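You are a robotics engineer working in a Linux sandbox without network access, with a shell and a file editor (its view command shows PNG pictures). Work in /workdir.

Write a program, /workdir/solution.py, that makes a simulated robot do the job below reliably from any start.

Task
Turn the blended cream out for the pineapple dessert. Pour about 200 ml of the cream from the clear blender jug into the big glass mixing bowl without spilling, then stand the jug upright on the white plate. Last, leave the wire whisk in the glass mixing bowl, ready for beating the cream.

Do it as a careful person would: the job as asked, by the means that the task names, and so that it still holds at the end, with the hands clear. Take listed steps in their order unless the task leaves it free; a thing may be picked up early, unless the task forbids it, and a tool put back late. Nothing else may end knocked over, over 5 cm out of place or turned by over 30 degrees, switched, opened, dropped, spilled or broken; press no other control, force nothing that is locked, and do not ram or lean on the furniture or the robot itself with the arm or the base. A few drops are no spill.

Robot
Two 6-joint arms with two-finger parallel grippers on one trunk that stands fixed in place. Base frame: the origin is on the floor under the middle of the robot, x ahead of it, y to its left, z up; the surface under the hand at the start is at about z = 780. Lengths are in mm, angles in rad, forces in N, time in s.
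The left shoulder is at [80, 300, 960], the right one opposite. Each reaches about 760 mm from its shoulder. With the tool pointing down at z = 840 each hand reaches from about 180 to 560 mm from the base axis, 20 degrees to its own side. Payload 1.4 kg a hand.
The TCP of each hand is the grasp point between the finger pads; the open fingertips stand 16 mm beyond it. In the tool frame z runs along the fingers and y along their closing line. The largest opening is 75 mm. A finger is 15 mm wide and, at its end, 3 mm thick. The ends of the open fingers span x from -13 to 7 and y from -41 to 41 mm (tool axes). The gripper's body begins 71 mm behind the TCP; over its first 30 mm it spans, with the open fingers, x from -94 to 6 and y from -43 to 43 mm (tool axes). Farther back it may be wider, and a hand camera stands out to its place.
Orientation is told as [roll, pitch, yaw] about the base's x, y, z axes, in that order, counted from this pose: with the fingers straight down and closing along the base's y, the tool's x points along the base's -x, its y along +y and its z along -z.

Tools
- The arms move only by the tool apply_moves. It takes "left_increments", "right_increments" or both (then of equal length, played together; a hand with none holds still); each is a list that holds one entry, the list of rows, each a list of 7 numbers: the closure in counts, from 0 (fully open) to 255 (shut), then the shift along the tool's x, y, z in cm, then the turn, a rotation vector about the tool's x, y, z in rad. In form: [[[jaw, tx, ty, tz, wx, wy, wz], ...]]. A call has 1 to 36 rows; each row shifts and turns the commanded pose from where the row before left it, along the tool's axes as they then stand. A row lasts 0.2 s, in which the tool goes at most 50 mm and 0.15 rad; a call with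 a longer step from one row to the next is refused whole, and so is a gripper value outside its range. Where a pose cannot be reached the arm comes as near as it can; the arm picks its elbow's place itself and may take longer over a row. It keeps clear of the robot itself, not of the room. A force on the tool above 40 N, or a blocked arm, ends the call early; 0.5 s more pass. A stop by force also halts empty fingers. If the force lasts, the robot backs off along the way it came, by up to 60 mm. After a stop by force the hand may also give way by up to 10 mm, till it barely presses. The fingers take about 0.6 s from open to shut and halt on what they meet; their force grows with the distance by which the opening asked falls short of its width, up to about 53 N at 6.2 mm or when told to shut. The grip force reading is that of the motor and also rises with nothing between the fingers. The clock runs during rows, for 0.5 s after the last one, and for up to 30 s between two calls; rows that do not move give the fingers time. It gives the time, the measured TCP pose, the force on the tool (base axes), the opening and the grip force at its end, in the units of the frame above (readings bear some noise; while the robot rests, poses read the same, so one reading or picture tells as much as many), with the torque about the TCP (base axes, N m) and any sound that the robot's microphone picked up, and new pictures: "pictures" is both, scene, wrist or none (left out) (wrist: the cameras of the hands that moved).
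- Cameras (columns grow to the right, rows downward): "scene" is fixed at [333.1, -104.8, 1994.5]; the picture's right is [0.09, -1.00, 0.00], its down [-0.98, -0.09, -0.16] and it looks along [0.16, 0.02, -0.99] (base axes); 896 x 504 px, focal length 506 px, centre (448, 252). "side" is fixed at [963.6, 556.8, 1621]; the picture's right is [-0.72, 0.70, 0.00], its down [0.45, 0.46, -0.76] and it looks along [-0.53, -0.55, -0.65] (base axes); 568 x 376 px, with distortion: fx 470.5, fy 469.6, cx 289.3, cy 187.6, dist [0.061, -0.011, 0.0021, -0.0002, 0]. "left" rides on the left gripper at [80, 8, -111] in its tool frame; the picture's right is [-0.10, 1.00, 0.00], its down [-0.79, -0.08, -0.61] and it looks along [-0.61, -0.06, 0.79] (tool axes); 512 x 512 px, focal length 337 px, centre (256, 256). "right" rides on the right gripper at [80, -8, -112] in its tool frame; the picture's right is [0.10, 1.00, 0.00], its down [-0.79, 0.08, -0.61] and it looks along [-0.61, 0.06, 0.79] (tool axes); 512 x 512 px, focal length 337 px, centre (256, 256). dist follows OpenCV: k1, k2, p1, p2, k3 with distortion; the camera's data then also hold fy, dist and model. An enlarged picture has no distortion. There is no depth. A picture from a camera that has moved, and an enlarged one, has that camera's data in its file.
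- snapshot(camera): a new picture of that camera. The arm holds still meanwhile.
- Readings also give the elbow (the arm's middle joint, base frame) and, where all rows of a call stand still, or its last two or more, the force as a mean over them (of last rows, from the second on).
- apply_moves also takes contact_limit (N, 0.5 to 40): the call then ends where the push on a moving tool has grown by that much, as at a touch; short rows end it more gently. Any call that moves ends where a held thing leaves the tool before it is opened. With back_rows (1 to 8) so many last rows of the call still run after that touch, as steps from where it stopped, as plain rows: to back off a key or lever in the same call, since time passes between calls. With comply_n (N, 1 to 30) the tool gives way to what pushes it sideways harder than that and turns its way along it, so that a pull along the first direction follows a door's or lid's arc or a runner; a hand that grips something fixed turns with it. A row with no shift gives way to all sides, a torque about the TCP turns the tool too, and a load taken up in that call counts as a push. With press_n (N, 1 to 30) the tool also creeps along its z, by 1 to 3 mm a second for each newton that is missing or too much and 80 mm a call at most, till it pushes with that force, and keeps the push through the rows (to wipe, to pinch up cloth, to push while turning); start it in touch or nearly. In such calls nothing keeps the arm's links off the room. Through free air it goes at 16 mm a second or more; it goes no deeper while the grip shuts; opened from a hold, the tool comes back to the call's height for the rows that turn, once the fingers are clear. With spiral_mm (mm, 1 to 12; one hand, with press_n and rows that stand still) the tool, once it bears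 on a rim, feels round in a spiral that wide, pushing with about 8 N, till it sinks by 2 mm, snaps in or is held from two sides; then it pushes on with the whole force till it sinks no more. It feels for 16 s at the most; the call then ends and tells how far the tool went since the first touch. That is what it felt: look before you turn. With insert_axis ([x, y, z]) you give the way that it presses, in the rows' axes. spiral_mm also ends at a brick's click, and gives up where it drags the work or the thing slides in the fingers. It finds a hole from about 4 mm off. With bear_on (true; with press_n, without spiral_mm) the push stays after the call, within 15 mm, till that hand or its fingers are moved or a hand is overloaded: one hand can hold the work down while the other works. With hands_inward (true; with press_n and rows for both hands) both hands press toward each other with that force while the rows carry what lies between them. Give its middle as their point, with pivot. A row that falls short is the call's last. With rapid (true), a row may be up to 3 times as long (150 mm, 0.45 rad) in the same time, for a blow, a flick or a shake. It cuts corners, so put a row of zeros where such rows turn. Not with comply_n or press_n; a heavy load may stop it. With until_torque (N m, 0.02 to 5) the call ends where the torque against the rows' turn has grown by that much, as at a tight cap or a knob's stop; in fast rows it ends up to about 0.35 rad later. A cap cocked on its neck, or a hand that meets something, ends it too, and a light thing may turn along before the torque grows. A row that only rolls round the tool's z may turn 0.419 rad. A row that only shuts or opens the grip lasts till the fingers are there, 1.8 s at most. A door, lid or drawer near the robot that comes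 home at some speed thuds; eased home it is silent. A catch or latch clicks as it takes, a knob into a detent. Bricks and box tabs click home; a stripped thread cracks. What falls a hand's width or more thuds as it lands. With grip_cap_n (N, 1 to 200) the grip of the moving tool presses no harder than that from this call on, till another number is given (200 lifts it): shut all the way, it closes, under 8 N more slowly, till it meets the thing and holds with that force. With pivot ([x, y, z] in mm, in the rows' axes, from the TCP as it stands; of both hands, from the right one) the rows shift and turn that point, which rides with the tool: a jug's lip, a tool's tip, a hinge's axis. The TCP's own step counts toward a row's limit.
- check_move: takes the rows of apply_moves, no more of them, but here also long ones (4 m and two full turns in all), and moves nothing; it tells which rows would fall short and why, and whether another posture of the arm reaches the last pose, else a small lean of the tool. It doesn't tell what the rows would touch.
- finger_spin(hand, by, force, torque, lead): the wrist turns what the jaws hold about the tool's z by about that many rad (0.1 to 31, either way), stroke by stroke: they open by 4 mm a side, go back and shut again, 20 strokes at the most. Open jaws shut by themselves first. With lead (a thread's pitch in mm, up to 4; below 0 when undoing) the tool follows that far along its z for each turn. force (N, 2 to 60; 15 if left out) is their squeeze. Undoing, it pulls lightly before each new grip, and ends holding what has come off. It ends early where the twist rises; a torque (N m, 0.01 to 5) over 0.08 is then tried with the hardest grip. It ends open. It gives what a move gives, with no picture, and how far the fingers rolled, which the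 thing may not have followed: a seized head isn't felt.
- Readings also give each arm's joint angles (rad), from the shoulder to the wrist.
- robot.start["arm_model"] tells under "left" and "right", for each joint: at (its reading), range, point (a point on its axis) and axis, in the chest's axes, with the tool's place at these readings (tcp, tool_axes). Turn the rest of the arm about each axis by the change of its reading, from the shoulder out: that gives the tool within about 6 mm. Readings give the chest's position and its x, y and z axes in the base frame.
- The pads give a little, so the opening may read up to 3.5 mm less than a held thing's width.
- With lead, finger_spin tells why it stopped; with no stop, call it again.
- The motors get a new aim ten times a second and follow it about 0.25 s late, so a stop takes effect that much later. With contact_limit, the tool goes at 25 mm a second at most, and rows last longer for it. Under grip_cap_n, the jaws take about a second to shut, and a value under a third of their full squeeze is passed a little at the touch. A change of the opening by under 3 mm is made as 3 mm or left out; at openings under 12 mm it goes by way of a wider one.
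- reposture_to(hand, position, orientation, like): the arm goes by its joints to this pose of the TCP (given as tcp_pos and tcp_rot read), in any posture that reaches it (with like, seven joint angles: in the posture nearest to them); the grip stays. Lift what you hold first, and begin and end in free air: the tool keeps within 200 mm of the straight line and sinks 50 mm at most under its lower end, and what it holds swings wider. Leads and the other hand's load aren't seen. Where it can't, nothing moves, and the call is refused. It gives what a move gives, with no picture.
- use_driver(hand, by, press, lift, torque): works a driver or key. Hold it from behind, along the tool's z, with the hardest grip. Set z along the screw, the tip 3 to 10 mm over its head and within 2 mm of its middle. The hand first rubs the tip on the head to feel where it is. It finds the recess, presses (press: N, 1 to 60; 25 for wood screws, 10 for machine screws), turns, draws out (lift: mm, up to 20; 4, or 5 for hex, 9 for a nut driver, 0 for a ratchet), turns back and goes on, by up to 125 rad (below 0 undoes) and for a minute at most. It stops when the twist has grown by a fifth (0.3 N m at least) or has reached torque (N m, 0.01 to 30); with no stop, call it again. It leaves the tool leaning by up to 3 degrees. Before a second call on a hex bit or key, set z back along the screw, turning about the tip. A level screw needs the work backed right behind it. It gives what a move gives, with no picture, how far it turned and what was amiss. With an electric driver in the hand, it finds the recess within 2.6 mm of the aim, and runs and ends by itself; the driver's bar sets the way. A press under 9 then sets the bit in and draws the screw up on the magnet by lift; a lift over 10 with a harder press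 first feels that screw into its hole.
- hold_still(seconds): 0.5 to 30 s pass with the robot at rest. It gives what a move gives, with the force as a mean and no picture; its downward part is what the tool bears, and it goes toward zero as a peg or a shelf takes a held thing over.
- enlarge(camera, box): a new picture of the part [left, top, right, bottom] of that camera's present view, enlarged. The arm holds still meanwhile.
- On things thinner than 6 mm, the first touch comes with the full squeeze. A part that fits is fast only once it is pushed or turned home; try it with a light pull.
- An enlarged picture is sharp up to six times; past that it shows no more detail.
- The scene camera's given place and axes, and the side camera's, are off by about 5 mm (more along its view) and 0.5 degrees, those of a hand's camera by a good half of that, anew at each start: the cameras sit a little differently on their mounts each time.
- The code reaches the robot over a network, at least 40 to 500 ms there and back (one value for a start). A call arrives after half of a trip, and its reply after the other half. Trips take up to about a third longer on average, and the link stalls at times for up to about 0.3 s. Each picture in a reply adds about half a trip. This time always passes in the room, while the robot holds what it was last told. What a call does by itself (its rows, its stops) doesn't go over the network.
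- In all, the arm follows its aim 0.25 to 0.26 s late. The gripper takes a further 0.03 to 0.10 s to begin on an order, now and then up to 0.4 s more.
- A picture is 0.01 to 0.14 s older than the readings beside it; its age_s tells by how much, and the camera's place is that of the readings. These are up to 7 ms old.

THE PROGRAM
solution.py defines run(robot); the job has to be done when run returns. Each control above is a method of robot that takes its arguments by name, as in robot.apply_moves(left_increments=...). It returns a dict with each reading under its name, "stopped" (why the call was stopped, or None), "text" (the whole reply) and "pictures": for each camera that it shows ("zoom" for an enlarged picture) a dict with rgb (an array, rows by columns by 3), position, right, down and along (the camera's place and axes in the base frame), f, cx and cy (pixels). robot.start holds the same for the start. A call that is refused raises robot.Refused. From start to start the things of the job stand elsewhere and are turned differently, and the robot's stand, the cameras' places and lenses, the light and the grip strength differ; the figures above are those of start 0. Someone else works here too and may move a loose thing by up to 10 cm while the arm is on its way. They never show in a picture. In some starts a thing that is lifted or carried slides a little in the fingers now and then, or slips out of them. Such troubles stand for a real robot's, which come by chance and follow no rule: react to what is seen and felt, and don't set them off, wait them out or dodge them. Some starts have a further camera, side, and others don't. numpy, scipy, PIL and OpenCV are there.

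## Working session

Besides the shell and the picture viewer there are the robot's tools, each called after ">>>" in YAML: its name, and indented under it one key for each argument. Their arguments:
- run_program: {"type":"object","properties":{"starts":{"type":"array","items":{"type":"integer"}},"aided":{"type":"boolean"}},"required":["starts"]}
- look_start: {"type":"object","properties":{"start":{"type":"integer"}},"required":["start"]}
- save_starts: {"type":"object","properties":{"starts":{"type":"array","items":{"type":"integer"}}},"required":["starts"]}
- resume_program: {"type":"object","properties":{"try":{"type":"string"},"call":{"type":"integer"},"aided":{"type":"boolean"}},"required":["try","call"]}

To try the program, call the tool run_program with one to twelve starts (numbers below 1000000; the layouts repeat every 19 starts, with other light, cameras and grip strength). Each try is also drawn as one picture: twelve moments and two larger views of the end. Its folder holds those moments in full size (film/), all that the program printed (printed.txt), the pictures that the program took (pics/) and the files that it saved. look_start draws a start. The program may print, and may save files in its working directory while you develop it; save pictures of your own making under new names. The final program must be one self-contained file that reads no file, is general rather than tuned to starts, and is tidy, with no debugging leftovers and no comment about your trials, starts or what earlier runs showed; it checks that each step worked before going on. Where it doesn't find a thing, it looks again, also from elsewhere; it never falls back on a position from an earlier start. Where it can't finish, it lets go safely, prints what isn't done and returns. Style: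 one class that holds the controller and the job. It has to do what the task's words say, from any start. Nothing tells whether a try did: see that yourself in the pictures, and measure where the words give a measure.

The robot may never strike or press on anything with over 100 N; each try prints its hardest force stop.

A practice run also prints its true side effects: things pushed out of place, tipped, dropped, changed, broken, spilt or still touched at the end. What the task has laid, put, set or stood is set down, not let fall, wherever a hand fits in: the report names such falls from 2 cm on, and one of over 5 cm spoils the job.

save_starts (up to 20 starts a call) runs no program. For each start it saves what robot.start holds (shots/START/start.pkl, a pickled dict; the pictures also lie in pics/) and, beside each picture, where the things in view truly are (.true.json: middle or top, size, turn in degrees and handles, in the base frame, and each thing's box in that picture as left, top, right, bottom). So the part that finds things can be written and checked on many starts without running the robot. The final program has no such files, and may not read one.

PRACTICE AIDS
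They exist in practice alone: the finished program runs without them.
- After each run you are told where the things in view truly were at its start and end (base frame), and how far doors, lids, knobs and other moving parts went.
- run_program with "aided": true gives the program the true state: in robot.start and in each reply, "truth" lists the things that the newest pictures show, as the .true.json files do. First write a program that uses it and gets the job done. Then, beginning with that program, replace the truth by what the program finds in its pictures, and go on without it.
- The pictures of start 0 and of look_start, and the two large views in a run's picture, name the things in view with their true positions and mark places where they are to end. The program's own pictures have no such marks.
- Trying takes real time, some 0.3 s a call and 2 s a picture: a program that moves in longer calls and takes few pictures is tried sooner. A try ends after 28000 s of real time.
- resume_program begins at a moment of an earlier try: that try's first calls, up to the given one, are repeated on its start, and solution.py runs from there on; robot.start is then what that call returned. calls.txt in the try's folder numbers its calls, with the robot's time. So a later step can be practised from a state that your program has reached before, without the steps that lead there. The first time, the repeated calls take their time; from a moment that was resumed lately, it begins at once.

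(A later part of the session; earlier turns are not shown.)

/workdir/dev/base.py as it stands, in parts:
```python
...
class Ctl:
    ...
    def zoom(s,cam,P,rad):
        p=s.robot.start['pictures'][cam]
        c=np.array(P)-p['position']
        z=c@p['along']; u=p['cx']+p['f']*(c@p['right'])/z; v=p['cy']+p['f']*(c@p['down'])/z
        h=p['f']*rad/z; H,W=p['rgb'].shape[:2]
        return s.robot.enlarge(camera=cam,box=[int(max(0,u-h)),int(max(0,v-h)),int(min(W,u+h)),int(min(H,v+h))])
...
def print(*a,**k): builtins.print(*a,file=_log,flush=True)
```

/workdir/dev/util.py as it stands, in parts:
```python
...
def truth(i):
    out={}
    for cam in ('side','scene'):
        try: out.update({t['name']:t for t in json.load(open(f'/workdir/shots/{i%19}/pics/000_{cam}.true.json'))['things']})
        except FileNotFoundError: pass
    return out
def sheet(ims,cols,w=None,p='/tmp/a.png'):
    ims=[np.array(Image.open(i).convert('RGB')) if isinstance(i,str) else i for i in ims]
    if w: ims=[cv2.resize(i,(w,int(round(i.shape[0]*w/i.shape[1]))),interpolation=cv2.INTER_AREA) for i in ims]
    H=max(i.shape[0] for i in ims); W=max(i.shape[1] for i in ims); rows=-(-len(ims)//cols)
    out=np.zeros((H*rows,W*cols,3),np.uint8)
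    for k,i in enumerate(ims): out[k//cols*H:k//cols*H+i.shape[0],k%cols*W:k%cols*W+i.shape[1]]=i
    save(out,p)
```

View /workdir/start0/pics/000_scene.png

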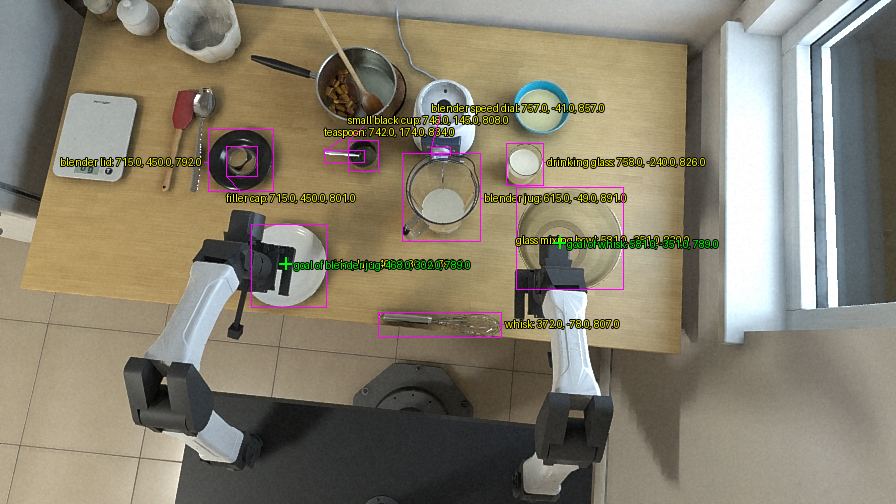

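View /workdir/start0/pics/000_side.png

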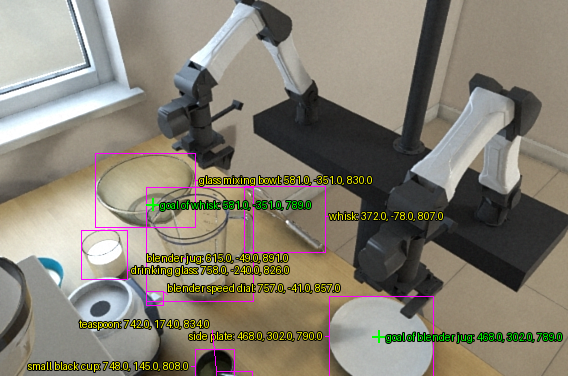

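```bash
cd /workdir/dev; python -c "
from util import *
for i in range(19):
    t=truth(i)
    j=t['blender jug'];b=t['glass mixing bowl'];p=t['side plate'];w=t.get('whisk')
    print(i,'jug',j['centre'][:2],j['yaw'],'bowl',b['centre'][:2],'plate',p['centre'][:2],'whisk',w and (w['centre'][:2],w['yaw'],w['handles'][0][:2]),'dial',t.get('blender speed dial',{}).get('centre'),'glass',t.get('drinking glass',{}).get('centre'),'cup',t.get('small black cup',{}).get('centre'))
"; for r in 008 009 010 011 012; do echo == $r; cat ../runs/${r}_start16/log.txt | cut -c1-260; done
```

```text
0 jug [615.0, -49.0] -38.0 bowl [581.0, -351.0] plate [468.0, 302.0] whisk ([372.0, -78.0], -91.0, [371.0, 2.0]) dial [757.0, -41.0, 857.0] glass [758.0, -240.0, 826.0] cup [748.0, 145.0, 808.0]
1 jug [624.0, -42.0] -5.0 bowl [563.0, -398.0] plate [494.0, 236.0] whisk ([446.0, -65.0], 89.0, [447.0, -145.0]) dial None glass [808.0, -240.0, 826.0] cup [798.0, 145.0, 808.0]
2 jug [688.0, -39.0] 9.0 bowl [620.0, -270.0] plate [570.0, 210.0] whisk ([460.0, -80.0], -90.0, [458.0, 0.0]) dial None glass [808.0, -240.0, 826.0] cup [798.0, 145.0, 808.0]
3 jug [618.0, -21.0] -1.0 bowl [627.0, -265.0] plate [533.0, 309.0] whisk ([441.0, -139.0], -98.0, [451.0, -59.0]) dial None glass [808.0, -240.0, 826.0] cup [798.0, 145.0, 808.0]
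4 jug [624.0, -20.0] 76.0 bowl [550.0, -405.0] plate [482.0, 248.0] whisk ([410.0, -80.0], -90.0, [408.0, 0.0]) dial [757.0, -41.0, 857.0] glass [758.0, -240.0, 826.0] cup [748.0, 145.0, 808.0]
5 jug [638.0, 4.0] -79.0 bowl [583.0, -256.0] plate [457.0, 320.0] whisk ([410.0, -30.0], -90.0, [408.0, 50.0]) dial None glass [758.0, -190.0, 826.0] cup [748.0, 195.0, 808.0]
6 jug [590.0, -31.0] -66.0 bowl [530.0, -377.0] plate [481.0, 249.0] whisk ([410.0, -80.0], -90.0, [408.0, 0.0]) dial [757.0, -41.0, 857.0] glass [758.0, -240.0, 826.0] cup [748.0, 145.0, 808.0]
7 jug [649.0, 1.0] -175.0 bowl [629.0, -253.0] plate [629.0, 239.0] whisk ([445.0, -45.0], 83.0, [438.0, -125.0]) dial None glass [808.0, -190.0, 826.0] cup [798.0, 195.0, 808.0]
8 jug [671.0, 76.0] -19.0 bowl [620.0, -170.0] plate [502.0, 357.0] whisk ([447.0, 8.0], 83.0, [440.0, -72.0]) dial None glass [808.0, -140.0, 826.0] cup [798.0, 245.0, 808.0]
9 jug [676.0, -22.0] 100.0 bowl [608.0, -345.0] plate [518.0, 316.0] whisk ([483.0, 53.0], -106.0, [503.0, 131.0]) dial None glass [808.0, -190.0, 826.0] cup [798.0, 195.0, 808.0]
10 jug [609.0, 102.0] -100.0 bowl [570.0, -170.0] plate [459.0, 363.0] whisk ([392.0, -41.0], -90.0, [390.0, 39.0]) dial [757.0, 59.0, 857.0] glass [758.0, -140.0, 826.0] cup [748.0, 245.0, 808.0]
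11 jug [680.0, 70.0] 175.0 bowl [620.0, -170.0] plate [494.0, 347.0] whisk ([460.0, 20.0], -90.0, [458.0, 100.0]) dial None glass [808.0, -140.0, 826.0] cup [798.0, 245.0, 808.0]
12 jug [644.0, 4.0] -48.0 bowl [632.0, -338.0] plate [588.0, 282.0] whisk ([460.0, -30.0], -90.0, [458.0, 50.0]) dial None glass [808.0, -190.0, 826.0] cup [798.0, 195.0, 808.0]
13 jug [654.0, 23.0] 95.0 bowl [585.0, -241.0] plate [442.0, 204.0] whisk ([401.0, -120.0], -92.0, [402.0, -40.0]) dial None glass [758.0, -190.0, 826.0] cup [748.0, 195.0, 808.0]
14 jug [751.0, 30.0] 95.0 bowl [670.0, -220.0] plate [556.0, 293.0] whisk ([488.0, -55.0], 99.0, [502.0, -134.0]) dial None glass None cup None
15 jug [562.0, -2.0] 112.0 bowl [565.0, -343.0] plate [461.0, 344.0] whisk ([410.0, -30.0], -90.0, [408.0, 50.0]) dial None glass [758.0, -190.0, 826.0] cup [748.0, 195.0, 808.0]
16 jug [650.0, 50.0] -90.0 bowl [613.0, -195.0] plate [571.0, 275.0] whisk ([438.0, -22.0], -89.0, [434.0, 58.0]) dial None glass [808.0, -190.0, 826.0] cup [798.0, 195.0, 808.0]
17 jug [659.0, 84.0] -88.0 bowl [592.0, -338.0] plate [482.0, 307.0] whisk ([429.0, 12.0], 93.0, [436.0, -68.0]) dial None glass [808.0, -190.0, 826.0] cup [798.0, 195.0, 808.0]
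18 jug [619.0, 36.0] -22.0 bowl [583.0, -223.0] plate [485.0, 338.0] whisk ([410.0, -30.0], -90.0, [408.0, 50.0]) dial None glass [758.0, -190.0, 826.0] cup [748.0, 195.0, 808.0]
== 008
at t=10.4 z=919.6 dp=[-3. -1.  6.] q=[-0.32  0.76  1.78 -0.87  0.32 -0.03] dq=[-0.004 -0.016  0.012 -0.001  0.007 -0.01 ] F=[-5.0, 0.3, 1.2] T=[-0.05, -0.08, 0.06] 
grip t=13.7 z=918.5 dp=[-3. -7.  4.] q=[-0.32  0.76  1.78 -0.88  0.31 -0.03] dq=[-0.01  -0.011  0.012 -0.012 -0.004 -0.008] F=[-4.8, 0.7, 1.9] T=[0.01, 0.08, 0.05] 
 t=13.7 p=[662.  149.7 918.5] dp=[-2.6 -6.6  4.5] dR=[-0.8 -0.6 -0.7] F=[-4.41, 0.22, 2.1] T=[0.01, 0.08, 0.05] gap=16.6 g=56.2 stop=None {}
   JUG [649.0, 54.0, 891.0] -90.0 2 [777.0, 1006.0] [[649.0, 146.0, 933.0]] {}
W=1.5 t=16.1 z=920.0 dp=[ -6.  -5. -18.] q=[-0.32  0.76  1.77 -0.87  0.3  -0.03] dq=[-0.008  0.013  0.016  0.018 -0.011  0.012] F=[-0.7, -1.2, -3.3] T=[0.14, -0.09, 0.03] 
   JUG [649.0, 53.0, 891.0] -91.0 1 [778.0, 1005.0] [[650.0, 145.0, 933.0]] {}
W=3.0 t=18.0 z=920.8 dp=[ -9.  -3. -42.] q=[-0.32  0.76  1.77 -0.87  0.3  -0.03] dq=[-0.006  0.035  0.027  0.043 -0.017  0.028] F=[1.7, -1.1, -6.8] T=[0.26, -0.21, 0.04] 
   JUG [649.0, 53.0, 891.0] -91.0 1 [778.0, 1004.0] [[651.0, 145.0, 934.0]] {}
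W=4.5 t=20.0 z=922.3 dp=[-12.  -2. -65.] q=[-0.32  0.75  1.77 -0.85  0.3  -0.03] dq=[-0.008  0.05   0.032  0.086 -0.014  0.044] F=[1.5, -1.7, -8.2] T=[0.47, -0.17, -0.07] 
   JUG [649.0, 54.0, 891.0] -91.0 1 [778.0, 1004.0] [[650.0, 145.0, 934.0]] {}
W=6.0 t=21.9 z=924.2 dp=[-14.   1. -88.] q=[-0.32  0.74  1.76 -0.82  0.3  -0.03] dq=[-0.004  0.063  0.042  0.135 -0.013  0.06 ] F=[-1.7, 0.2, -7.7] T=[0.52, -0.15, -0.05] 
   JUG [648.0, 56.0, 891.0] -91.0 1 [779.0, 1004.0] [[650.0, 147.0, 935.0]] {}
W=7.5 t=23.9 z=926.2 dp=[ -14.    3. -111.] q=[-0.32  0.73  1.76 -0.8   0.3  -0.04] dq=[-0.004  0.076  0.054  0.177 -0.006  0.076] F=[-0.1, -0.8, -11.1] T=[0.75, -0.08, -0.09] 
   JUG [647.0, 57.0, 892.0] -90.0 2 [779.0, 1005.0] [[649.0, 148.0, 936.0]] {}
STOP stopped in row 4 (left hand): the arm was blocked; the commanded pose is now the measured one
W=9.0 t=26.4 z=923.6 dp=[0. 0. 0.] q=[-0.32  0.71  1.77 -0.74  0.31 -0.02] dq=[-0.001  0.    -0.001  0.     0.    -0.001] F=[-2.5, 1.6, 0.6] T=[0.02, -0.01, 0.05] stopped in row 4 (left hand): the arm was blocked; the commanded pose is now the measured one
   JUG [643.0, 63.0, 891.0] -93.0 0 [779.0, 1003.0] [[647.0, 154.0, 936.0]] {}
still t=30.5 z=923.1 dp=[-0.  0. -0.] q=[-0.32  0.71  1.77 -0.74  0.31 -0.02] dq=[ 0.     0.     0.001  0.     0.    -0.003] F=[-0.3, -0.4, 0.3] T=[0.09, 0.24, -0.03] 
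 t=30.5 p=[657.6 155.9 923.1] dp=[-0.1  0.1 -0.5] dR=[-0.1  0.   0.1] F=[-0.31, 0.2, 0.32] T=[0.09, 0.24, -0.03] gap=16.6 g=56.1 stop=None {'stops so far': 1}
   JUG [643.0, 64.0, 891.0] -93.0 0 [780.0, 1002.0] [[647.0, 154.0, 936.0]] {}
== 009
grip t=12.4 z=919.3 dp=[-3. -7.  5.] q=[-0.32  0.76  1.77 -0.87  0.31 -0.03] dq=[-0.01  -0.011  0.009 -0.004 -0.004 -0.008] F=[-4.0, 0.1, 0.9] T=[0.0, 0.04, 0.09] 
STOP stopped in row 36 (left hand): the arm was blocked; the commanded pose is now the measured one
slow t=20.8 z=921.4 dp=[0. 0. 0.] q=[-0.33  0.76  1.76 -0.85  0.3  -0.02] dq=[ 0.    -0.001 -0.     0.001  0.     0.   ] F=[-1.0, 0.2, 0.9] T=[0.21, 0.15, -0.02] stopped in row 36 (left hand): the arm was blocked; the commanded pose is now the measured one
   JUG [651.0, 52.0, 891.0] -90.0 0 [780.0, 1002.0] [[651.0, 143.0, 935.0]] {}
back t=22.6 z=921.2 dp=[-1. -4.  7.] q=[-0.33  0.76  1.76 -0.86  0.31 -0.02] dq=[-0.003 -0.014  0.003  0.001 -0.012  0.002] F=[-0.6, -0.2, 2.5] T=[0.27, 0.17, -0.06] 
   JUG [651.0, 52.0, 891.0] -90.0 0 [780.0, 1002.0] [[651.0, 143.0, 935.0]] {}
STOP stopped in row 18 (left hand): the arm was blocked; the commanded pose is now the measured one
fast t=27.9 z=937.4 dp=[0. 0. 0.] q=[-0.32  0.63  1.73 -0.52  0.33  0.01] dq=[ 0.001  0.    -0.002  0.    -0.001  0.   ] F=[-3.0, 0.4, -1.2] T=[0.42, 0.18, -0.11] stopped in row 18 (left hand): the arm was blocked; the commanded pose is now the measured one
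   JUG [629.0, 74.0, 897.0] -92.0 8 [772.0, 1023.0] [[637.0, 161.0, 948.0]] {}
   JUG [629.0, 74.0, 897.0] -92.0 8 [772.0, 1023.0] [[637.0, 161.0, 948.0]] {}
== 010
90 cmdz=788 t=11.8 z=795.4 dp=[2. 1. 7.] q=[-0.1   0.62  1.77  0.74  0.    0.1 ] dq=[ 0.002 -0.019 -0.004  0.012  0.002 -0.003] F=[1.7, -0.6, 5.2] T=[0.05, -0.04, 0.0] 
90 cmdz=780 t=13.0 z=794.9 dp=[ 2.  0. 15.] q=[-0.1   0.62  1.77  0.74  0.    0.1 ] dq=[ 0.002 -0.035 -0.012  0.037  0.002 -0.003] F=[-2.1, 1.1, 7.3] T=[-0.04, 0.0, 0.03] 
90 cmdz=772 t=14.2 z=794.2 dp=[ 2. -0. 22.] q=[-0.1   0.62  1.77  0.74  0.    0.1 ] dq=[-0.    -0.053 -0.018  0.06   0.002 -0.003] F=[-3.0, 0.2, 11.9] T=[0.01, -0.01, 0.01] 
90 cmdz=764 t=15.3 z=793.9 dp=[ 2. -0. 30.] q=[-0.1   0.62  1.77  0.74  0.    0.1 ] dq=[-0.    -0.069 -0.023  0.084  0.002 -0.003] F=[-3.1, 0.5, 16.5] T=[-0.03, -0.03, 0.02] 
90 cmdz=756 t=16.5 z=793.5 dp=[ 2.  0. 38.] q=[-0.1   0.62  1.77  0.74  0.    0.1 ] dq=[ 0.002 -0.089 -0.029  0.108  0.002 -0.003] F=[-2.8, -0.7, 20.2] T=[-0.04, -0.06, 0.02] 
90 cmdz=748 t=17.6 z=793.1 dp=[ 2. -0. 45.] q=[-0.1   0.63  1.77  0.74  0.    0.1 ] dq=[ 0.002 -0.106 -0.035  0.134  0.002 -0.003] F=[-4.8, 0.9, 24.7] T=[-0.02, -0.11, 0.03] 
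90 cmdz=740 t=18.8 z=792.8 dp=[ 2.  1. 53.] q=[-0.1   0.63  1.76  0.74  0.    0.1 ] dq=[ 0.002 -0.12  -0.045  0.165  0.002 -0.003] F=[-4.5, -0.3, 28.9] T=[0.02, -0.14, 0.0] 
90 cmdz=732 t=20.0 z=789.3 dp=[ 1.  0. 57.] q=[-0.1   0.65  1.76  0.75  0.    0.1 ] dq=[ 0.002 -0.127 -0.052  0.19   0.002 -0.003] F=[-5.0, 0.5, 31.0] T=[-0.07, -0.13, 0.01] 
90 cmdz=724 t=21.1 z=788.8 dp=[ 0.  1. 65.] q=[-0.1   0.65  1.75  0.75  0.    0.1 ] dq=[ 0.002 -0.145 -0.057  0.216  0.002 -0.003] F=[-3.7, 0.2, 35.3] T=[-0.03, -0.12, 0.04] 
STOP stopped in row 2 (right hand): the force on the tool passed its limit at 41 N (the readings are from after the stop); the commanded pose is now the measured one
90 cmdz=716 t=22.4 z=795.3 dp=[0. 0. 0.] q=[-0.1   0.65  1.75  0.81  0.01  0.09] dq=[-0.001  0.001  0.     0.    -0.001 -0.   ] F=[-0.4, 0.2, 0.9] T=[0.06, 0.09, -0.01] stopped in row 2 (right hand): the force on the tool passed its limit at 41 N (the readings
45 cmdz=788 t=35.6 z=793.4 dp=[12. -3.  5.] q=[-0.38  0.52  2.22 -0.42  0.13 -0.13] dq=[ 0.004  0.012 -0.014 -0.045 -0.002  0.007] F=[-2.3, 1.0, 4.4] T=[0.0, 0.1, -0.01] 
45 cmdz=780 t=36.7 z=792.9 dp=[14. -4. 13.] q=[-0.38  0.52  2.22 -0.44  0.13 -0.13] dq=[ 0.004 -0.008 -0.011 -0.041 -0.002  0.007] F=[-6.0, 2.2, 9.0] T=[0.01, 0.13, -0.02] 
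45 cmdz=772 t=37.9 z=792.2 dp=[17. -5. 20.] q=[-0.39  0.54  2.22 -0.47  0.13 -0.13] dq=[ 0.002 -0.024 -0.012 -0.041  0.002  0.007] F=[-6.1, 2.1, 12.0] T=[-0.01, 0.13, -0.08] 
45 cmdz=764 t=39.1 z=791.3 dp=[21. -7. 27.] q=[-0.39  0.55  2.23 -0.52  0.14 -0.13] dq=[ 0.001 -0.038 -0.011 -0.056  0.007  0.007] F=[-11.6, 4.5, 16.9] T=[0.0, 0.13, -0.02] 
45 cmdz=756 t=40.2 z=791.0 dp=[25. -9. 35.] q=[-0.39  0.56  2.23 -0.56  0.15 -0.13] dq=[-0.003 -0.051 -0.009 -0.069  0.014  0.007] F=[-14.9, 5.0, 20.1] T=[0.0, 0.12, -0.02] 
STOP stopped in row 2 (right hand): the force on the tool passed its limit at 40 N (the readings are from after the stop); the commanded pose is now the measured one
45 cmdz=748 t=41.6 z=793.0 dp=[0. 0. 0.] q=[-0.39  0.58  2.23 -0.6   0.15 -0.13] dq=[-0.001  0.    -0.    -0.    -0.     0.   ] F=[-1.4, 0.8, 1.6] T=[0.01, 0.08, -0.04] stopped in row 2 (right hand): the force on the tool passed its limit at 40 N (the readings
45 cmdz=788 t=54.3 z=795.3 dp=[-19.   0.   7.] q=[-0.3   1.16  0.94  0.23  0.07 -0.07] dq=[-0.01  -0.172  0.33  -0.181  0.008 -0.012] F=[-3.0, 0.3, 3.4] T=[0.0, 0.09, 0.09] 
45 cmdz=780 t=55.5 z=794.9 dp=[-18.  -0.  15.] q=[-0.3   1.16  0.95  0.22  0.07 -0.07] dq=[-0.01  -0.182  0.324 -0.173  0.01  -0.012] F=[-7.3, 2.7, 4.8] T=[0.03, 0.06, 0.04] 
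45 cmdz=772 t=56.6 z=794.5 dp=[-15.  -1.  22.] q=[-0.3   1.16  0.95  0.2   0.07 -0.07] dq=[-0.01  -0.192  0.321 -0.171  0.01  -0.012] F=[-4.6, 0.4, 5.5] T=[0.04, 0.12, 0.04] 
45 cmdz=764 t=57.9 z=794.3 dp=[-13.  -2.  30.] q=[-0.3   1.17  0.95  0.19  0.07 -0.07] dq=[-0.01  -0.202  0.318 -0.171  0.01  -0.012] F=[-0.9, 0.2, 4.6] T=[0.02, 0.08, 0.04] 
45 cmdz=756 t=59.1 z=793.5 dp=[-12.  -3.  38.] q=[-0.3   1.17  0.95  0.18  0.07 -0.07] dq=[-0.01  -0.213  0.317 -0.167  0.01  -0.012] F=[-11.6, 4.3, 9.4] T=[0.0, 0.08, 0.04] 
45 cmdz=748 t=60.2 z=792.8 dp=[-7. -4. 45.] q=[-0.3   1.18  0.94  0.15  0.07 -0.07] dq=[-0.01  -0.218  0.311 -0.173  0.01  -0.012] F=[-13.0, 3.9, 11.4] T=[-0.02, 0.13, 0.01] 
45 cmdz=740 t=61.5 z=792.7 dp=[-3. -5. 53.] q=[-0.3   1.2   0.92  0.14  0.07 -0.07] dq=[-0.01  -0.224  0.299 -0.173  0.01  -0.012] F=[-3.8, 1.7, 7.8] T=[0.03, 0.08, -0.02] 
45 cmdz=732 t=62.7 z=792.2 dp=[ 0. -6. 60.] q=[-0.3   1.2   0.92  0.12  0.07 -0.07] dq=[-0.01  -0.236  0.304 -0.182  0.01  -0.012] F=[-12.4, 3.6, 13.7] T=[-0.01, 0.12, 0.02] 
45 cmdz=724 t=63.8 z=791.4 dp=[ 4. -7. 67.] q=[-0.3   1.22  0.92  0.09  0.07 -0.07] dq=[-0.01  -0.245  0.309 -0.197  0.012 -0.01 ] F=[-13.0, 2.9, 13.9] T=[-0.01, 0.15, 0.0] 
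45 cmdz=716 t=65.0 z=790.6 dp=[10. -8. 75.] q=[-0.3   1.24  0.89  0.08  0.07 -0.07] dq=[-0.01  -0.247  0.297 -0.202  0.012 -0.01 ] F=[-13.2, 2.6, 13.1] T=[0.04, 0.12, 0.03] 
45 cmdz=708 t=66.2 z=790.5 dp=[ 14. -10.  82.] q=[-0.3   1.25  0.88  0.06  0.07 -0.07] dq=[-0.01  -0.257  0.302 -0.217  0.015 -0.01 ] F=[-13.2, 3.7, 16.8] T=[0.16, 0.98, 0.01] 
45 cmdz=700 t=67.3 z=789.9 dp=[ 15. -10.  90.] q=[-0.3   1.26  0.87  0.06  0.07 -0.07] dq=[-0.01  -0.276  0.311 -0.205  0.014 -0.01 ] F=[-15.1, 4.2, 17.9] T=[0.15, 0.81, 0.05] 
45 cmdz=692 t=68.5 z=789.5 dp=[ 16. -10.  98.] q=[-0.3   1.27  0.85  0.07  0.07 -0.07] dq=[-0.01  -0.294  0.316 -0.194  0.014 -0.01 ] F=[-13.1, 3.5, 20.3] T=[0.31, 1.32, 0.18] 
45 cmdz=684 t=69.7 z=788.8 dp=[ 18. -11. 105.] q=[-0.3   1.28  0.82  0.08  0.07 -0.07] dq=[-0.012 -0.312  0.325 -0.184  0.014 -0.008] F=[-13.9, 2.2, 23.3] T=[0.37, 1.83, 0.18] 
45 cmdz=676 t=70.8 z=788.3 dp=[ 19. -12. 112.] q=[-0.3   1.29  0.81  0.09  0.07 -0.07] dq=[-0.012 -0.34   0.352 -0.182  0.014 -0.008] F=[-16.4, 4.7, 26.0] T=[0.38, 1.95, 0.07] 
45 cmdz=668 t=72.0 z=787.9 dp=[ 21. -13. 120.] q=[-0.3   1.3   0.78  0.11  0.07 -0.07] dq=[-0.012 -0.365  0.374 -0.18   0.012 -0.008] F=[-18.6, 5.3, 29.2] T=[0.43, 1.95, 0.13] 
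STOP stopped in row 2 (right hand): the force on the tool passed its limit at 40 N (the readings are from after the stop); the commanded pose is now the measured one
45 cmdz=660 t=73.3 z=794.5 dp=[0. 0. 0.] q=[-0.3   1.3   0.76  0.12  0.07 -0.07] dq=[-0.    -0.    -0.     0.     0.001  0.001] F=[4.1, -1.1, 0.9] T=[0.0, 0.12, -0.03] stopped in row 2 (right hand): the force on the tool passed its limit at 40 N (the readings 
== 011
90 cmdz=768 t=20.1 z=794.1 dp=[ 3.  2. 26.] q=[-0.1   0.62  1.77  0.74  0.    0.1 ] dq=[ 0.003 -0.06  -0.024  0.072  0.004 -0.   ] F=[-1.8, -0.1, 14.0] T=[0.02, 0.0, 0.02] 
90 cmdz=760 t=23.2 z=793.7 dp=[ 3.  1. 34.] q=[-0.1   0.63  1.77  0.74  0.    0.1 ] dq=[ 0.003 -0.077 -0.029  0.096  0.004 -0.   ] F=[-2.6, 0.5, 18.5] T=[-0.03, -0.03, 0.02] 
90 cmdz=752 t=26.4 z=793.5 dp=[ 3.  2. 42.] q=[-0.1   0.63  1.77  0.74  0.    0.1 ] dq=[ 0.003 -0.096 -0.033  0.12   0.004 -0.   ] F=[-3.1, 0.4, 23.6] T=[-0.05, -0.07, 0.0] 
90 cmdz=744 t=29.6 z=793.1 dp=[ 3.  1. 49.] q=[-0.1   0.63  1.76  0.74  0.    0.1 ] dq=[ 0.002 -0.11  -0.044  0.149  0.005 -0.   ] F=[-5.2, 0.0, 27.0] T=[-0.02, -0.05, -0.02] 
90 cmdz=736 t=32.7 z=791.4 dp=[ 2.  1. 55.] q=[-0.1   0.64  1.76  0.74  0.    0.1 ] dq=[ 0.002 -0.124 -0.05   0.176  0.005 -0.   ] F=[-4.5, -0.6, 30.5] T=[-0.03, -0.1, 0.0] 
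grip t=48.5 z=919.8 dp=[-2. -6.  5.] q=[-0.32  0.76  1.77 -0.87  0.31 -0.03] dq=[-0.01  -0.01   0.003 -0.001 -0.    -0.005] F=[-3.1, 0.2, 1.3] T=[0.05, 0.08, 0.0] 
W=2.0 t=51.7 z=921.1 dp=[ -6.  -0. -20.] q=[-0.33  0.76  1.76 -0.87  0.31 -0.03] dq=[-0.001  0.005  0.015  0.049 -0.009  0.018] F=[-4.7, 1.2, -0.5] T=[0.23, 0.01, -0.09] 
W=2.75 t=54.9 z=921.5 dp=[ -8.   1. -29.] q=[-0.33  0.76  1.76 -0.87  0.31 -0.03] dq=[-0.001  0.011  0.019  0.067 -0.008  0.027] F=[-3.5, 1.6, -1.1] T=[0.29, 0.02, -0.1] 
W=3.5 t=58.1 z=921.8 dp=[ -9.   2. -38.] q=[-0.33  0.76  1.76 -0.87  0.31 -0.03] dq=[-0.001  0.014  0.023  0.086 -0.01   0.035] F=[-1.3, -0.8, -0.6] T=[0.44, 0.11, -0.02] 
W=4.25 t=61.2 z=922.1 dp=[-10.   3. -48.] q=[-0.33  0.76  1.76 -0.87  0.31 -0.03] dq=[-0.001  0.022  0.026  0.103 -0.009  0.044] F=[-2.5, -0.1, -1.6] T=[0.44, 0.19, -0.05] 
W=5.0 t=64.4 z=922.3 dp=[-11.   3. -58.] q=[-0.33  0.76  1.76 -0.87  0.31 -0.03] dq=[-0.001  0.028  0.03   0.122 -0.009  0.053] F=[-2.3, -0.3, -3.0] T=[0.57, 0.08, -0.04] 
W=5.75 t=67.6 z=922.6 dp=[-12.   4. -67.] q=[-0.33  0.76  1.76 -0.87  0.31 -0.04] dq=[-0.001  0.034  0.034  0.138 -0.009  0.06 ] F=[-0.2, -0.4, -4.7] T=[0.62, -0.01, -0.01] 
W=6.5 t=70.7 z=923.3 dp=[-13.   4. -76.] q=[-0.33  0.76  1.76 -0.87  0.31 -0.04] dq=[-0.003  0.04   0.038  0.155 -0.006  0.068] F=[-1.2, -0.4, -4.3] T=[0.63, 0.09, -0.09] 
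W=7.25 t=73.9 z=923.6 dp=[-13.   4. -86.] q=[-0.33  0.76  1.76 -0.87  0.31 -0.04] dq=[-0.003  0.046  0.04   0.174 -0.006  0.075] F=[-0.7, -0.5, -5.6] T=[0.72, 0.03, -0.09] 
STOP stopped in row 12 (left hand): the arm was blocked; the commanded pose is now the measured one
W=8.0 t=77.6 z=921.5 dp=[0. 0. 0.] q=[-0.33  0.76  1.76 -0.86  0.3  -0.02] dq=[ 0.    -0.001 -0.     0.001 -0.001  0.   ] F=[-0.8, -1.0, 0.4] T=[0.2, 0.19, -0.05] stopped in row 12 (left hand): the arm was blocked; the commanded pose is now the measured one
   JUG [650.0, 51.0, 891.0] -91.0 0 [779.0, 1002.0] [[651.0, 143.0, 934.0]] {}
back t=79.3 z=921.6 dp=[-0. -4.  6.] q=[-0.33  0.76  1.76 -0.86  0.3  -0.02] dq=[-0.003 -0.013  0.     0.003 -0.016  0.005] F=[-2.7, 1.0, 0.8] T=[0.17, 0.04, -0.13] 
STOP stopped in row 23 (left hand): the arm was blocked; the commanded pose is now the measured one
fast t=85.2 z=938.8 dp=[0. 0. 0.] q=[-0.32  0.63  1.72 -0.5   0.33  0.  ] dq=[-0.001  0.001 -0.001  0.001  0.     0.   ] F=[-0.1, 0.2, -1.4] T=[0.43, 0.22, -0.09] stopped in row 23 (left hand): the arm was blocked; the commanded pose is now the measured one
   JUG [632.0, 75.0, 898.0] -90.0 9 [771.0, 1025.0] [[638.0, 162.0, 949.0]] {}
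still t=89.3 z=938.8 dp=[ 0. -0.  0.] q=[-0.32  0.63  1.72 -0.5   0.33  0.  ] dq=[-0.001  0.001  0.001 -0.001  0.    -0.002] F=[0.0, 0.6, -0.4] T=[0.44, 0.29, -0.13] 
== 012
far F=8 t=12.8 z=795.2 dp=[-31.  50.  32.] q=[-0.3   0.94  1.18  0.86 -0.   -0.04] dq=[ 0.076 -0.529  0.917 -0.446 -0.    -0.035] F=[-1.3, 1.4, 9.5] T=[-0.01, -0.05, 0.05] 
far F=12 t=16.2 z=794.1 dp=[-24.  47.  46.] q=[-0.3   0.94  1.18  0.87 -0.   -0.04] dq=[ 0.076 -0.552  0.899 -0.441 -0.    -0.035] F=[-2.2, 1.4, 13.5] T=[-0.02, -0.04, 0.02] 
far F=14 t=19.3 z=793.7 dp=[-20.  45.  54.] q=[-0.3   0.95  1.16  0.88 -0.   -0.04] dq=[ 0.076 -0.556  0.878 -0.429 -0.    -0.035] F=[-1.1, 0.8, 16.2] T=[0.0, 0.02, 0.0] 
far F=16 t=22.4 z=793.6 dp=[-16.  44.  61.] q=[-0.3   0.95  1.17  0.87 -0.   -0.04] dq=[ 0.076 -0.57   0.878 -0.433 -0.    -0.035] F=[0.6, 0.7, 19.6] T=[0.02, 0.01, 0.03] 
far F=18 t=25.6 z=793.1 dp=[-13.  42.  68.] q=[-0.3   0.95  1.16  0.88 -0.   -0.03] dq=[ 0.076 -0.579  0.866 -0.428 -0.    -0.033] F=[-0.5, -0.6, 21.5] T=[0.02, 0.02, 0.04] 
far F=20 t=28.7 z=792.8 dp=[-9. 41. 75.] q=[-0.3   0.96  1.16  0.88  0.   -0.03] dq=[ 0.076 -0.589  0.855 -0.421  0.002 -0.033] F=[-1.7, 1.8, 23.7] T=[-0.01, 0.0, -0.04] 
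far F=22 t=31.8 z=790.9 dp=[-6. 39. 80.] q=[-0.3   0.97  1.15  0.9  -0.   -0.03] dq=[ 0.076 -0.59   0.839 -0.409 -0.    -0.033] F=[-0.7, 1.2, 26.7] T=[0.02, 0.02, 0.07] 
far F=24 t=35.0 z=788.5 dp=[-2. 38. 85.] q=[-0.3   0.97  1.15  0.9  -0.   -0.03] dq=[ 0.076 -0.6    0.834 -0.41  -0.    -0.033] F=[-0.2, 0.1, 28.1] T=[0.04, 0.03, -0.04] 
j4 F=4 t=47.8 z=793.2 dp=[-28.  54.  25.] q=[-0.3   0.79  1.59  0.08  0.01 -0.03] dq=[ 0.074 -0.258  0.423 -0.239  0.013 -0.031] F=[-5.2, 1.3, 13.1] T=[-0.01, 0.01, 0.01] 
j4 F=8 t=51.7 z=792.2 dp=[-8. 46. 50.] q=[-0.3   0.79  1.59  0.08  0.01 -0.03] dq=[ 0.074 -0.285  0.404 -0.284  0.013 -0.031] F=[-7.6, 1.0, 18.5] T=[0.02, -0.02, 0.03] 
j4 F=10 t=55.1 z=791.5 dp=[ 3. 41. 62.] q=[-0.3   0.8   1.59  0.09  0.01 -0.03] dq=[ 0.072 -0.296  0.391 -0.301  0.013 -0.031] F=[-6.8, 2.0, 21.5] T=[-0.02, 0.03, 0.02] 
j4 F=12 t=58.4 z=790.6 dp=[14. 37. 72.] q=[-0.3   0.8   1.59  0.09  0.01 -0.03] dq=[ 0.072 -0.311  0.384 -0.328  0.013 -0.031] F=[-8.2, 2.1, 24.4] T=[-0.01, -0.07, -0.01] 
j4 F=14 t=61.7 z=788.4 dp=[25. 33. 81.] q=[-0.3   0.8   1.59  0.09  0.01 -0.03] dq=[ 0.074 -0.32   0.373 -0.35   0.01  -0.031] F=[-8.6, 2.9, 27.1] T=[0.04, -0.1, -0.01] 
j4 F=16 t=65.1 z=784.2 dp=[35. 28. 87.] q=[-0.3   0.81  1.58  0.1   0.01 -0.03] dq=[ 0.072 -0.326  0.361 -0.365  0.012 -0.031] F=[-8.2, 2.5, 29.7] T=[0.0, -0.14, -0.02] 
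STOP stopped in row 3 (right hand): the arm was blocked (hand on something outside); the commanded pose is now the measured one
j4 F=18 t=66.7 z=794.8 dp=[0. 0. 0.] q=[-0.3   0.79  1.58  0.09  0.01 -0.03] dq=[-0.001 -0.     0.002  0.001  0.001 -0.001] F=[-1.3, 0.8, 4.5] T=[-0.03, 0.07, -0.02] stopped in row 3 (right hand): the arm was blocked (hand on something outside); the commanded 
```

```bash
cd /workdir/dev; cat e5.py; cat e7.py; cat ../runs/013_start16/log.txt | cut -c1-250; cat ../runs/014_start3/log.txt | cut -c1-250
```

```text
def run(robot):
    c=Ctl(robot); T=c.tr(); j=T['blender jug']; h='left'
    y=np.radians(j['yaw']); e=np.array([np.cos(y),np.sin(y),0]); ax=np.array([*j['centre'][:2],780])+12*e
    c.move(h,[380,280,1000])
    R=tool(y+np.pi/2,np.radians(5)); t=R[:,2]; g=ax-117*e+140*UP+12*t
    c.grip(h,120,1)
    c.goto(h,g-100*t,R)
    c.servo(h,g-50*t,R); c.snap(h)
    c.servo(h,g,R,step=10,n=1); c.repq(h,'at'); c.snap(h); c.zoom('scene',ax+130*UP,170)
    c.grip(h,255,8); c.repq(h,'grip'); c.rep(h); c.snap(h); c.jug(c.zoom('scene',ax+130*UP,170))
    g,R=c.cmd[h]; com=R.T@(ax+90*UP-g)
    W=0
    for k in range(7):
        poses=[loaded(1,g+(5*k+5*i/4)*UP,R,com,W+1.5*i/4) for i in range(1,5)]; W+=1.5
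        ok=c.path(h,poses); c.repq(h,f'W={W}'); c.jug(c.snap('side'))
        if not ok: break
    c.last=robot.hold_still(seconds=3); c.repq(h,'still'); c.rep(h)
    c.snap(h); c.jug(c.zoom('scene',ax+130*UP,170))
def run(robot):
    c=Ctl(robot); h='right'
    c.grip(h,255,3)
    for p,pitch in (([400,-330,820],90),([470,-450,820],45),([700,-480,820],45)):
        c.move(h,c.cmd[h][0]*[1,1,0]+[0,0,950])
        R=tool(-.2,np.radians(pitch)); c.move(h,np.array(p)*[1,1,0]+[0,0,950],R); c.move(h,p,R)
        for k in range(30):
            pp,Rc=c.cmd[h]
            ok=c.path(h,[(pp-4*i*UP,Rc) for i in (1,2)])
            if k>2: c.repq(h,f'{pitch} cmdz={pp[2]-8:.0f}')
            if not ok: break
far t=11.7 z=795.3 dp=[14. -5. 34.] q=[-0.4   1.09  0.9   1.07 -0.   -0.  ] dq=[ 0.002 -0.062 -0.025  0.013 -0.    -0.003] F=[-3.5, 3.8, 9.6] T=[-0.05, -0.03, 0.01] 
far t=15.1 z=794.5 dp=[21. -8. 45.] q=[-0.4   1.09  0.91  1.06  0.   -0.  ] dq=[ 0.002 -0.088 -0.026  0.011  0.002 -0.003] F=[-3.6, 2.2, 13.6] T=[-0.03, -0.01, -0.02] 
far t=18.2 z=794.0 dp=[ 26. -10.  54.] q=[-0.4   1.09  0.89  1.07  0.   -0.  ] dq=[ 0.002 -0.099 -0.046  0.023  0.002 -0.003] F=[-0.4, 0.2, 16.1] T=[0.0, 0.06, -0.01] 
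far t=21.3 z=793.6 dp=[ 31. -11.  63.] q=[-0.4   1.09  0.91  1.06  0.   -0.  ] dq=[ 0.002 -0.12  -0.043  0.018  0.002 -0.003] F=[-1.2, 1.2, 18.6] T=[0.01, -0.05, -0.01] 
far t=24.4 z=793.1 dp=[ 36. -14.  71.] q=[-0.4   1.1   0.89  1.07  0.   -0.  ] dq=[ 0.002 -0.13  -0.063  0.03   0.004 -0.002] F=[-2.1, -0.1, 21.2] T=[-0.03, -0.02, 0.04] 
far t=27.6 z=792.3 dp=[ 41. -16.  79.] q=[-0.4   1.1   0.9   1.07  0.   -0.  ] dq=[ 0.004 -0.147 -0.071  0.034  0.002 -0.002] F=[-1.7, 0.2, 24.7] T=[0.01, 0.02, -0.01] 
far t=30.7 z=790.8 dp=[ 46. -18.  87.] q=[-0.4   1.1   0.9   1.07  0.   -0.  ] dq=[ 0.002 -0.161 -0.077  0.038  0.002 -0.003] F=[2.5, -0.3, 27.2] T=[0.04, 0.07, 0.0] 
j4 t=40.5 z=794.9 dp=[ 26. -10.  35.] q=[-0.4   0.91  1.34  0.29  0.   -0.  ] dq=[ 0.    -0.048 -0.016 -0.057  0.004 -0.002] F=[-3.3, 2.4, 6.9] T=[-0.02, -0.11, -0.02] 
j4 t=44.1 z=794.1 dp=[ 40. -16.  50.] q=[-0.4   0.91  1.33  0.3   0.    0.  ] dq=[ 0.002 -0.065 -0.032 -0.083  0.004 -0.   ] F=[0.9, -0.5, 9.9] T=[-0.01, 0.04, 0.01] 
j4 t=47.6 z=793.3 dp=[ 55. -21.  64.] q=[-0.4   0.91  1.33  0.3   0.    0.  ] dq=[ 0.002 -0.086 -0.044 -0.112  0.004  0.   ] F=[-1.5, 0.6, 11.3] T=[0.0, -0.04, 0.0] 
j4 t=51.0 z=792.6 dp=[ 64. -26.  73.] q=[-0.4   0.91  1.34  0.3   0.    0.  ] dq=[ 0.002 -0.099 -0.051 -0.132  0.002 -0.   ] F=[1.0, -0.9, 14.3] T=[0.03, -0.04, -0.02] 
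j4 t=54.3 z=791.6 dp=[ 74. -30.  80.] q=[-0.4   0.91  1.33  0.31  0.    0.  ] dq=[ 0.002 -0.109 -0.062 -0.145  0.004  0.   ] F=[-1.8, 1.3, 15.5] T=[-0.02, -0.15, 0.02] 
STOP stopped in row 3 (right hand): the arm was blocked (hand on something outside); the commanded pose is now the measured one
j4 t=56.3 z=797.6 dp=[0. 0. 0.] q=[-0.4   0.9   1.34  0.28  0.    0.  ] dq=[-0.001 -0.002  0.002 -0.002  0.     0.001] F=[0.6, 0.1, 0.3] T=[-0.08, -0.12, -0.03] stopped in row 3 (right hand): the arm was blocked (hand on something outside); the comma
SHORT right hand out of reach, approached as far as the arm can row 12 (row 12: joint 4 at its end (1 is at the shoulder); short by 12.0 mm and 0.017 rad)
far t=12.3 z=793.9 dp=[15.  4. 45.] q=[-0.38  1.03  1.01  1.01 -0.   -0.01] dq=[ 0.021 -0.143  0.082 -0.045 -0.    -0.009] F=[-2.4, 0.3, 13.8] T=[-0.01, 0.13, 0.02] 
far t=15.3 z=792.4 dp=[26. -1. 62.] q=[-0.38  1.03  1.01  1.   -0.   -0.01] dq=[ 0.021 -0.174  0.065 -0.04  -0.    -0.007] F=[2.8, -1.1, 19.5] T=[0.04, 0.29, 0.01] 
far t=17.9 z=791.8 dp=[31. -3. 70.] q=[-0.38  1.04  1.    1.01 -0.   -0.01] dq=[ 0.021 -0.186  0.048 -0.031 -0.002 -0.007] F=[-0.9, -0.9, 21.9] T=[0.06, 0.24, 0.0] 
far t=20.6 z=789.9 dp=[35. -5. 77.] q=[-0.38  1.04  1.01  1.01 -0.   -0.01] dq=[ 0.021 -0.201  0.046 -0.027 -0.002 -0.007] F=[0.7, 0.4, 24.6] T=[0.09, 0.22, 0.0] 
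far t=23.4 z=789.1 dp=[41. -8. 85.] q=[-0.38  1.04  1.01  1.01 -0.   -0.01] dq=[ 0.02  -0.217  0.037 -0.024 -0.002 -0.007] F=[0.5, 0.3, 27.7] T=[0.04, 0.26, 0.01] 
far t=26.1 z=784.2 dp=[ 45. -10.  89.] q=[-0.38  1.05  1.01  1.01 -0.   -0.01] dq=[ 0.02  -0.226  0.032 -0.025 -0.002 -0.007] F=[0.0, -0.3, 29.2] T=[0.05, 0.24, -0.01] 
STOP stopped in row 2 (right hand): the arm was blocked (hand on something outside); the commanded pose is now the measured one
far t=27.5 z=796.1 dp=[0. 0. 0.] q=[-0.38  1.03  1.01  1.02 -0.   -0.  ] dq=[ 0.    -0.001  0.002 -0.001 -0.001  0.   ] F=[-1.3, 1.8, 4.2] T=[0.07, 0.09, 0.0] stopped in row 2 (right hand): the arm was blocked (hand on something outside); the command
j4 t=38.4 z=800.9 dp=[ 27. -12.  41.] q=[-0.4   0.9   1.32  0.31 -0.   -0.  ] dq=[-0.001 -0.053 -0.03  -0.043 -0.    -0.003] F=[-5.9, 1.9, 12.7] T=[0.04, 0.11, 0.02] 
j4 t=41.4 z=799.8 dp=[ 42. -18.  56.] q=[-0.4   0.9   1.32  0.31 -0.   -0.  ] dq=[-0.001 -0.07  -0.047 -0.069 -0.002 -0.003] F=[-6.0, 2.3, 15.4] T=[0.05, 0.07, 0.0] 
j4 t=44.4 z=799.0 dp=[ 56. -25.  70.] q=[-0.4   0.9   1.33  0.3  -0.   -0.  ] dq=[-0.003 -0.093 -0.051 -0.108 -0.    -0.005] F=[-2.1, 0.6, 18.6] T=[0.05, 0.16, -0.03] 
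j4 t=47.2 z=798.2 dp=[ 66. -29.  78.] q=[-0.4   0.91  1.32  0.31 -0.   -0.  ] dq=[-0.001 -0.102 -0.067 -0.12  -0.002 -0.005] F=[-3.5, 1.3, 19.7] T=[0.07, 0.14, 0.03] 
j4 t=50.3 z=796.9 dp=[ 75. -33.  86.] q=[-0.4   0.91  1.32  0.31 -0.   -0.  ] dq=[-0.001 -0.114 -0.075 -0.138 -0.002 -0.005] F=[-1.4, 0.4, 22.4] T=[0.08, 0.15, -0.01] 
j4 t=52.9 z=795.4 dp=[ 79. -35.  88.] q=[-0.4   0.91  1.32  0.32 -0.   -0.  ] dq=[-0.001 -0.12  -0.075 -0.146 -0.002 -0.005] F=[-2.7, 0.7, 23.0] T=[0.06, 0.14, 0.0] 
j4 t=55.5 z=794.8 dp=[ 84. -38.  92.] q=[-0.4   0.91  1.31  0.33 -0.   -0.  ] dq=[-0.003 -0.122 -0.088 -0.147 -0.002 -0.005] F=[-3.6, 1.7, 24.0] T=[0.03, 0.12, -0.01] 
j4 t=58.1 z=794.0 dp=[ 89. -40.  95.] q=[-0.4   0.91  1.32  0.32 -0.   -0.  ] dq=[-0.003 -0.129 -0.087 -0.158 -0.002 -0.005] F=[-1.5, 0.6, 25.0] T=[0.03, 0.13, 0.0] 
j4 t=60.8 z=793.7 dp=[ 94. -43.  99.] q=[-0.4   0.91  1.32  0.32 -0.   -0.  ] dq=[-0.003 -0.138 -0.088 -0.172 -0.002 -0.005] F=[-1.7, 1.5, 25.1] T=[0.02, 0.12, -0.01] 
j4only t=72.7 z=800.6 dp=[ 35. -17.  49.] q=[-0.4   0.91  1.32  0.31 -0.   -0.  ] dq=[-0.001 -0.058 -0.042 -0.06  -0.    -0.005] F=[-4.6, 2.4, 14.1] T=[0.05, 0.07, -0.01] 
j4only t=75.1 z=800.6 dp=[ 39. -18.  50.] q=[-0.4   0.9   1.32  0.31 -0.   -0.  ] dq=[-0.001 -0.06  -0.042 -0.078 -0.    -0.005] F=[-4.2, 1.9, 13.0] T=[0.04, 0.11, -0.03] 
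j4only t=77.5 z=800.6 dp=[ 44. -20.  51.] q=[-0.4   0.9   1.32  0.31 -0.   -0.  ] dq=[-0.003 -0.06  -0.042 -0.098 -0.    -0.005] F=[0.6, 0.5, 13.4] T=[0.09, 0.14, 0.02] 
j4only t=79.9 z=800.4 dp=[ 48. -22.  52.] q=[-0.4   0.9   1.32  0.31 -0.   -0.  ] dq=[-0.003 -0.06  -0.04  -0.118 -0.    -0.005] F=[-1.5, 0.8, 13.3] T=[0.04, 0.05, -0.01] 
j4only t=82.3 z=800.2 dp=[ 52. -24.  53.] q=[-0.4   0.9   1.32  0.31 -0.   -0.  ] dq=[-0.003 -0.06  -0.04  -0.138 -0.    -0.005] F=[1.8, -1.2, 13.1] T=[0.06, 0.09, 0.04] 
j4only t=84.7 z=800.0 dp=[ 56. -25.  53.] q=[-0.4   0.9   1.32  0.31 -0.   -0.  ] dq=[-0.001 -0.062 -0.037 -0.157 -0.    -0.005] F=[0.5, 0.2, 11.7] T=[-0.03, 0.0, 0.02] 
j4only t=87.3 z=799.8 dp=[ 60. -27.  54.] q=[-0.4   0.9   1.32  0.31 -0.   -0.  ] dq=[-0.003 -0.062 -0.039 -0.175 -0.    -0.005] F=[2.2, -1.3, 12.1] T=[0.01, 0.07, 0.05] 
j4only t=89.7 z=799.6 dp=[ 64. -29.  54.] q=[-0.4   0.9   1.32  0.32 -0.   -0.  ] dq=[-0.003 -0.06  -0.042 -0.188 -0.    -0.005] F=[-1.0, -0.1, 10.5] T=[-0.03, -0.04, -0.05] 
j4only t=92.1 z=799.6 dp=[ 68. -30.  55.] q=[-0.4   0.9   1.32  0.32 -0.   -0.  ] dq=[-0.001 -0.06  -0.04  -0.21  -0.002 -0.005] F=[4.8, -1.4, 11.6] T=[0.05, -0.02, 0.01] 
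STOP stopped in row 1 (right hand): the arm was blocked (hand on something outside); the commanded pose is now the measured one
j4only t=93.5 z=807.0 dp=[0. 0. 0.] q=[-0.4   0.9   1.31  0.29  0.   -0.  ] dq=[ 0.001 -0.    -0.001 -0.    -0.     0.   ] F=[0.4, 0.7, 1.0] T=[-0.03, -0.09, -0.01] stopped in row 1 (right hand): the arm was blocked (hand on something outside); the c
```

```bash
cd /workdir/dev; ls ../runs/008_start16/pics/*.png ../runs/009_start16/pics/*.png; python -c "
from util import *
import glob
fs=sorted(glob.glob('../runs/008_start16/pics/*left.png'))[1:]+sorted(glob.glob('../runs/008_start16/pics/*zoom.png'))
ims=[np.array(Image.open(f).convert('RGB')) for f in fs]
ims=[i if i.shape[1]==512 else i[:,190:702] for i in ims]
print(fs)
sheet(ims[:6],3)
"
```

```text
../runs/008_start16/pics/000_left.png
../runs/008_start16/pics/000_right.png
../runs/008_start16/pics/000_scene.png
../runs/008_start16/pics/000_side.png
../runs/008_start16/pics/007_left.png
../runs/008_start16/pics/010_left.png
../runs/008_start16/pics/011_zoom.png
../runs/008_start16/pics/013_left.png
../runs/008_start16/pics/014_zoom.png
../runs/008_start16/pics/017_side.png
../runs/008_start16/pics/019_side.png
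../runs/008_start16/pics/021_side.png
../runs/008_start16/pics/024_side.png
../runs/008_start16/pics/026_side.png
../runs/008_start16/pics/028_side.png
../runs/008_start16/pics/031_left.png
../runs/008_start16/pics/032_zoom.png
../runs/009_start16/pics/000_left.png
../runs/009_start16/pics/000_right.png
../runs/009_start16/pics/000_scene.png
../runs/009_start16/pics/000_side.png
../runs/009_start16/pics/012_side.png
../runs/009_start16/pics/014_side.png
../runs/009_start16/pics/017_side.png
../runs/009_start16/pics/018_left.png
../runs/009_start16/pics/019_zoom.png
['../runs/008_start16/pics/007_left.png', '../runs/008_start16/pics/010_left.png', '../runs/008_start16/pics/013_left.png', '../runs/008_start16/pics/031_left.png', '../runs/008_start16/pics/011_zoom.png', '../runs/008_start16/pics/014_zoom.png', '../runs/008_start16/pics/032_zoom.png']
```

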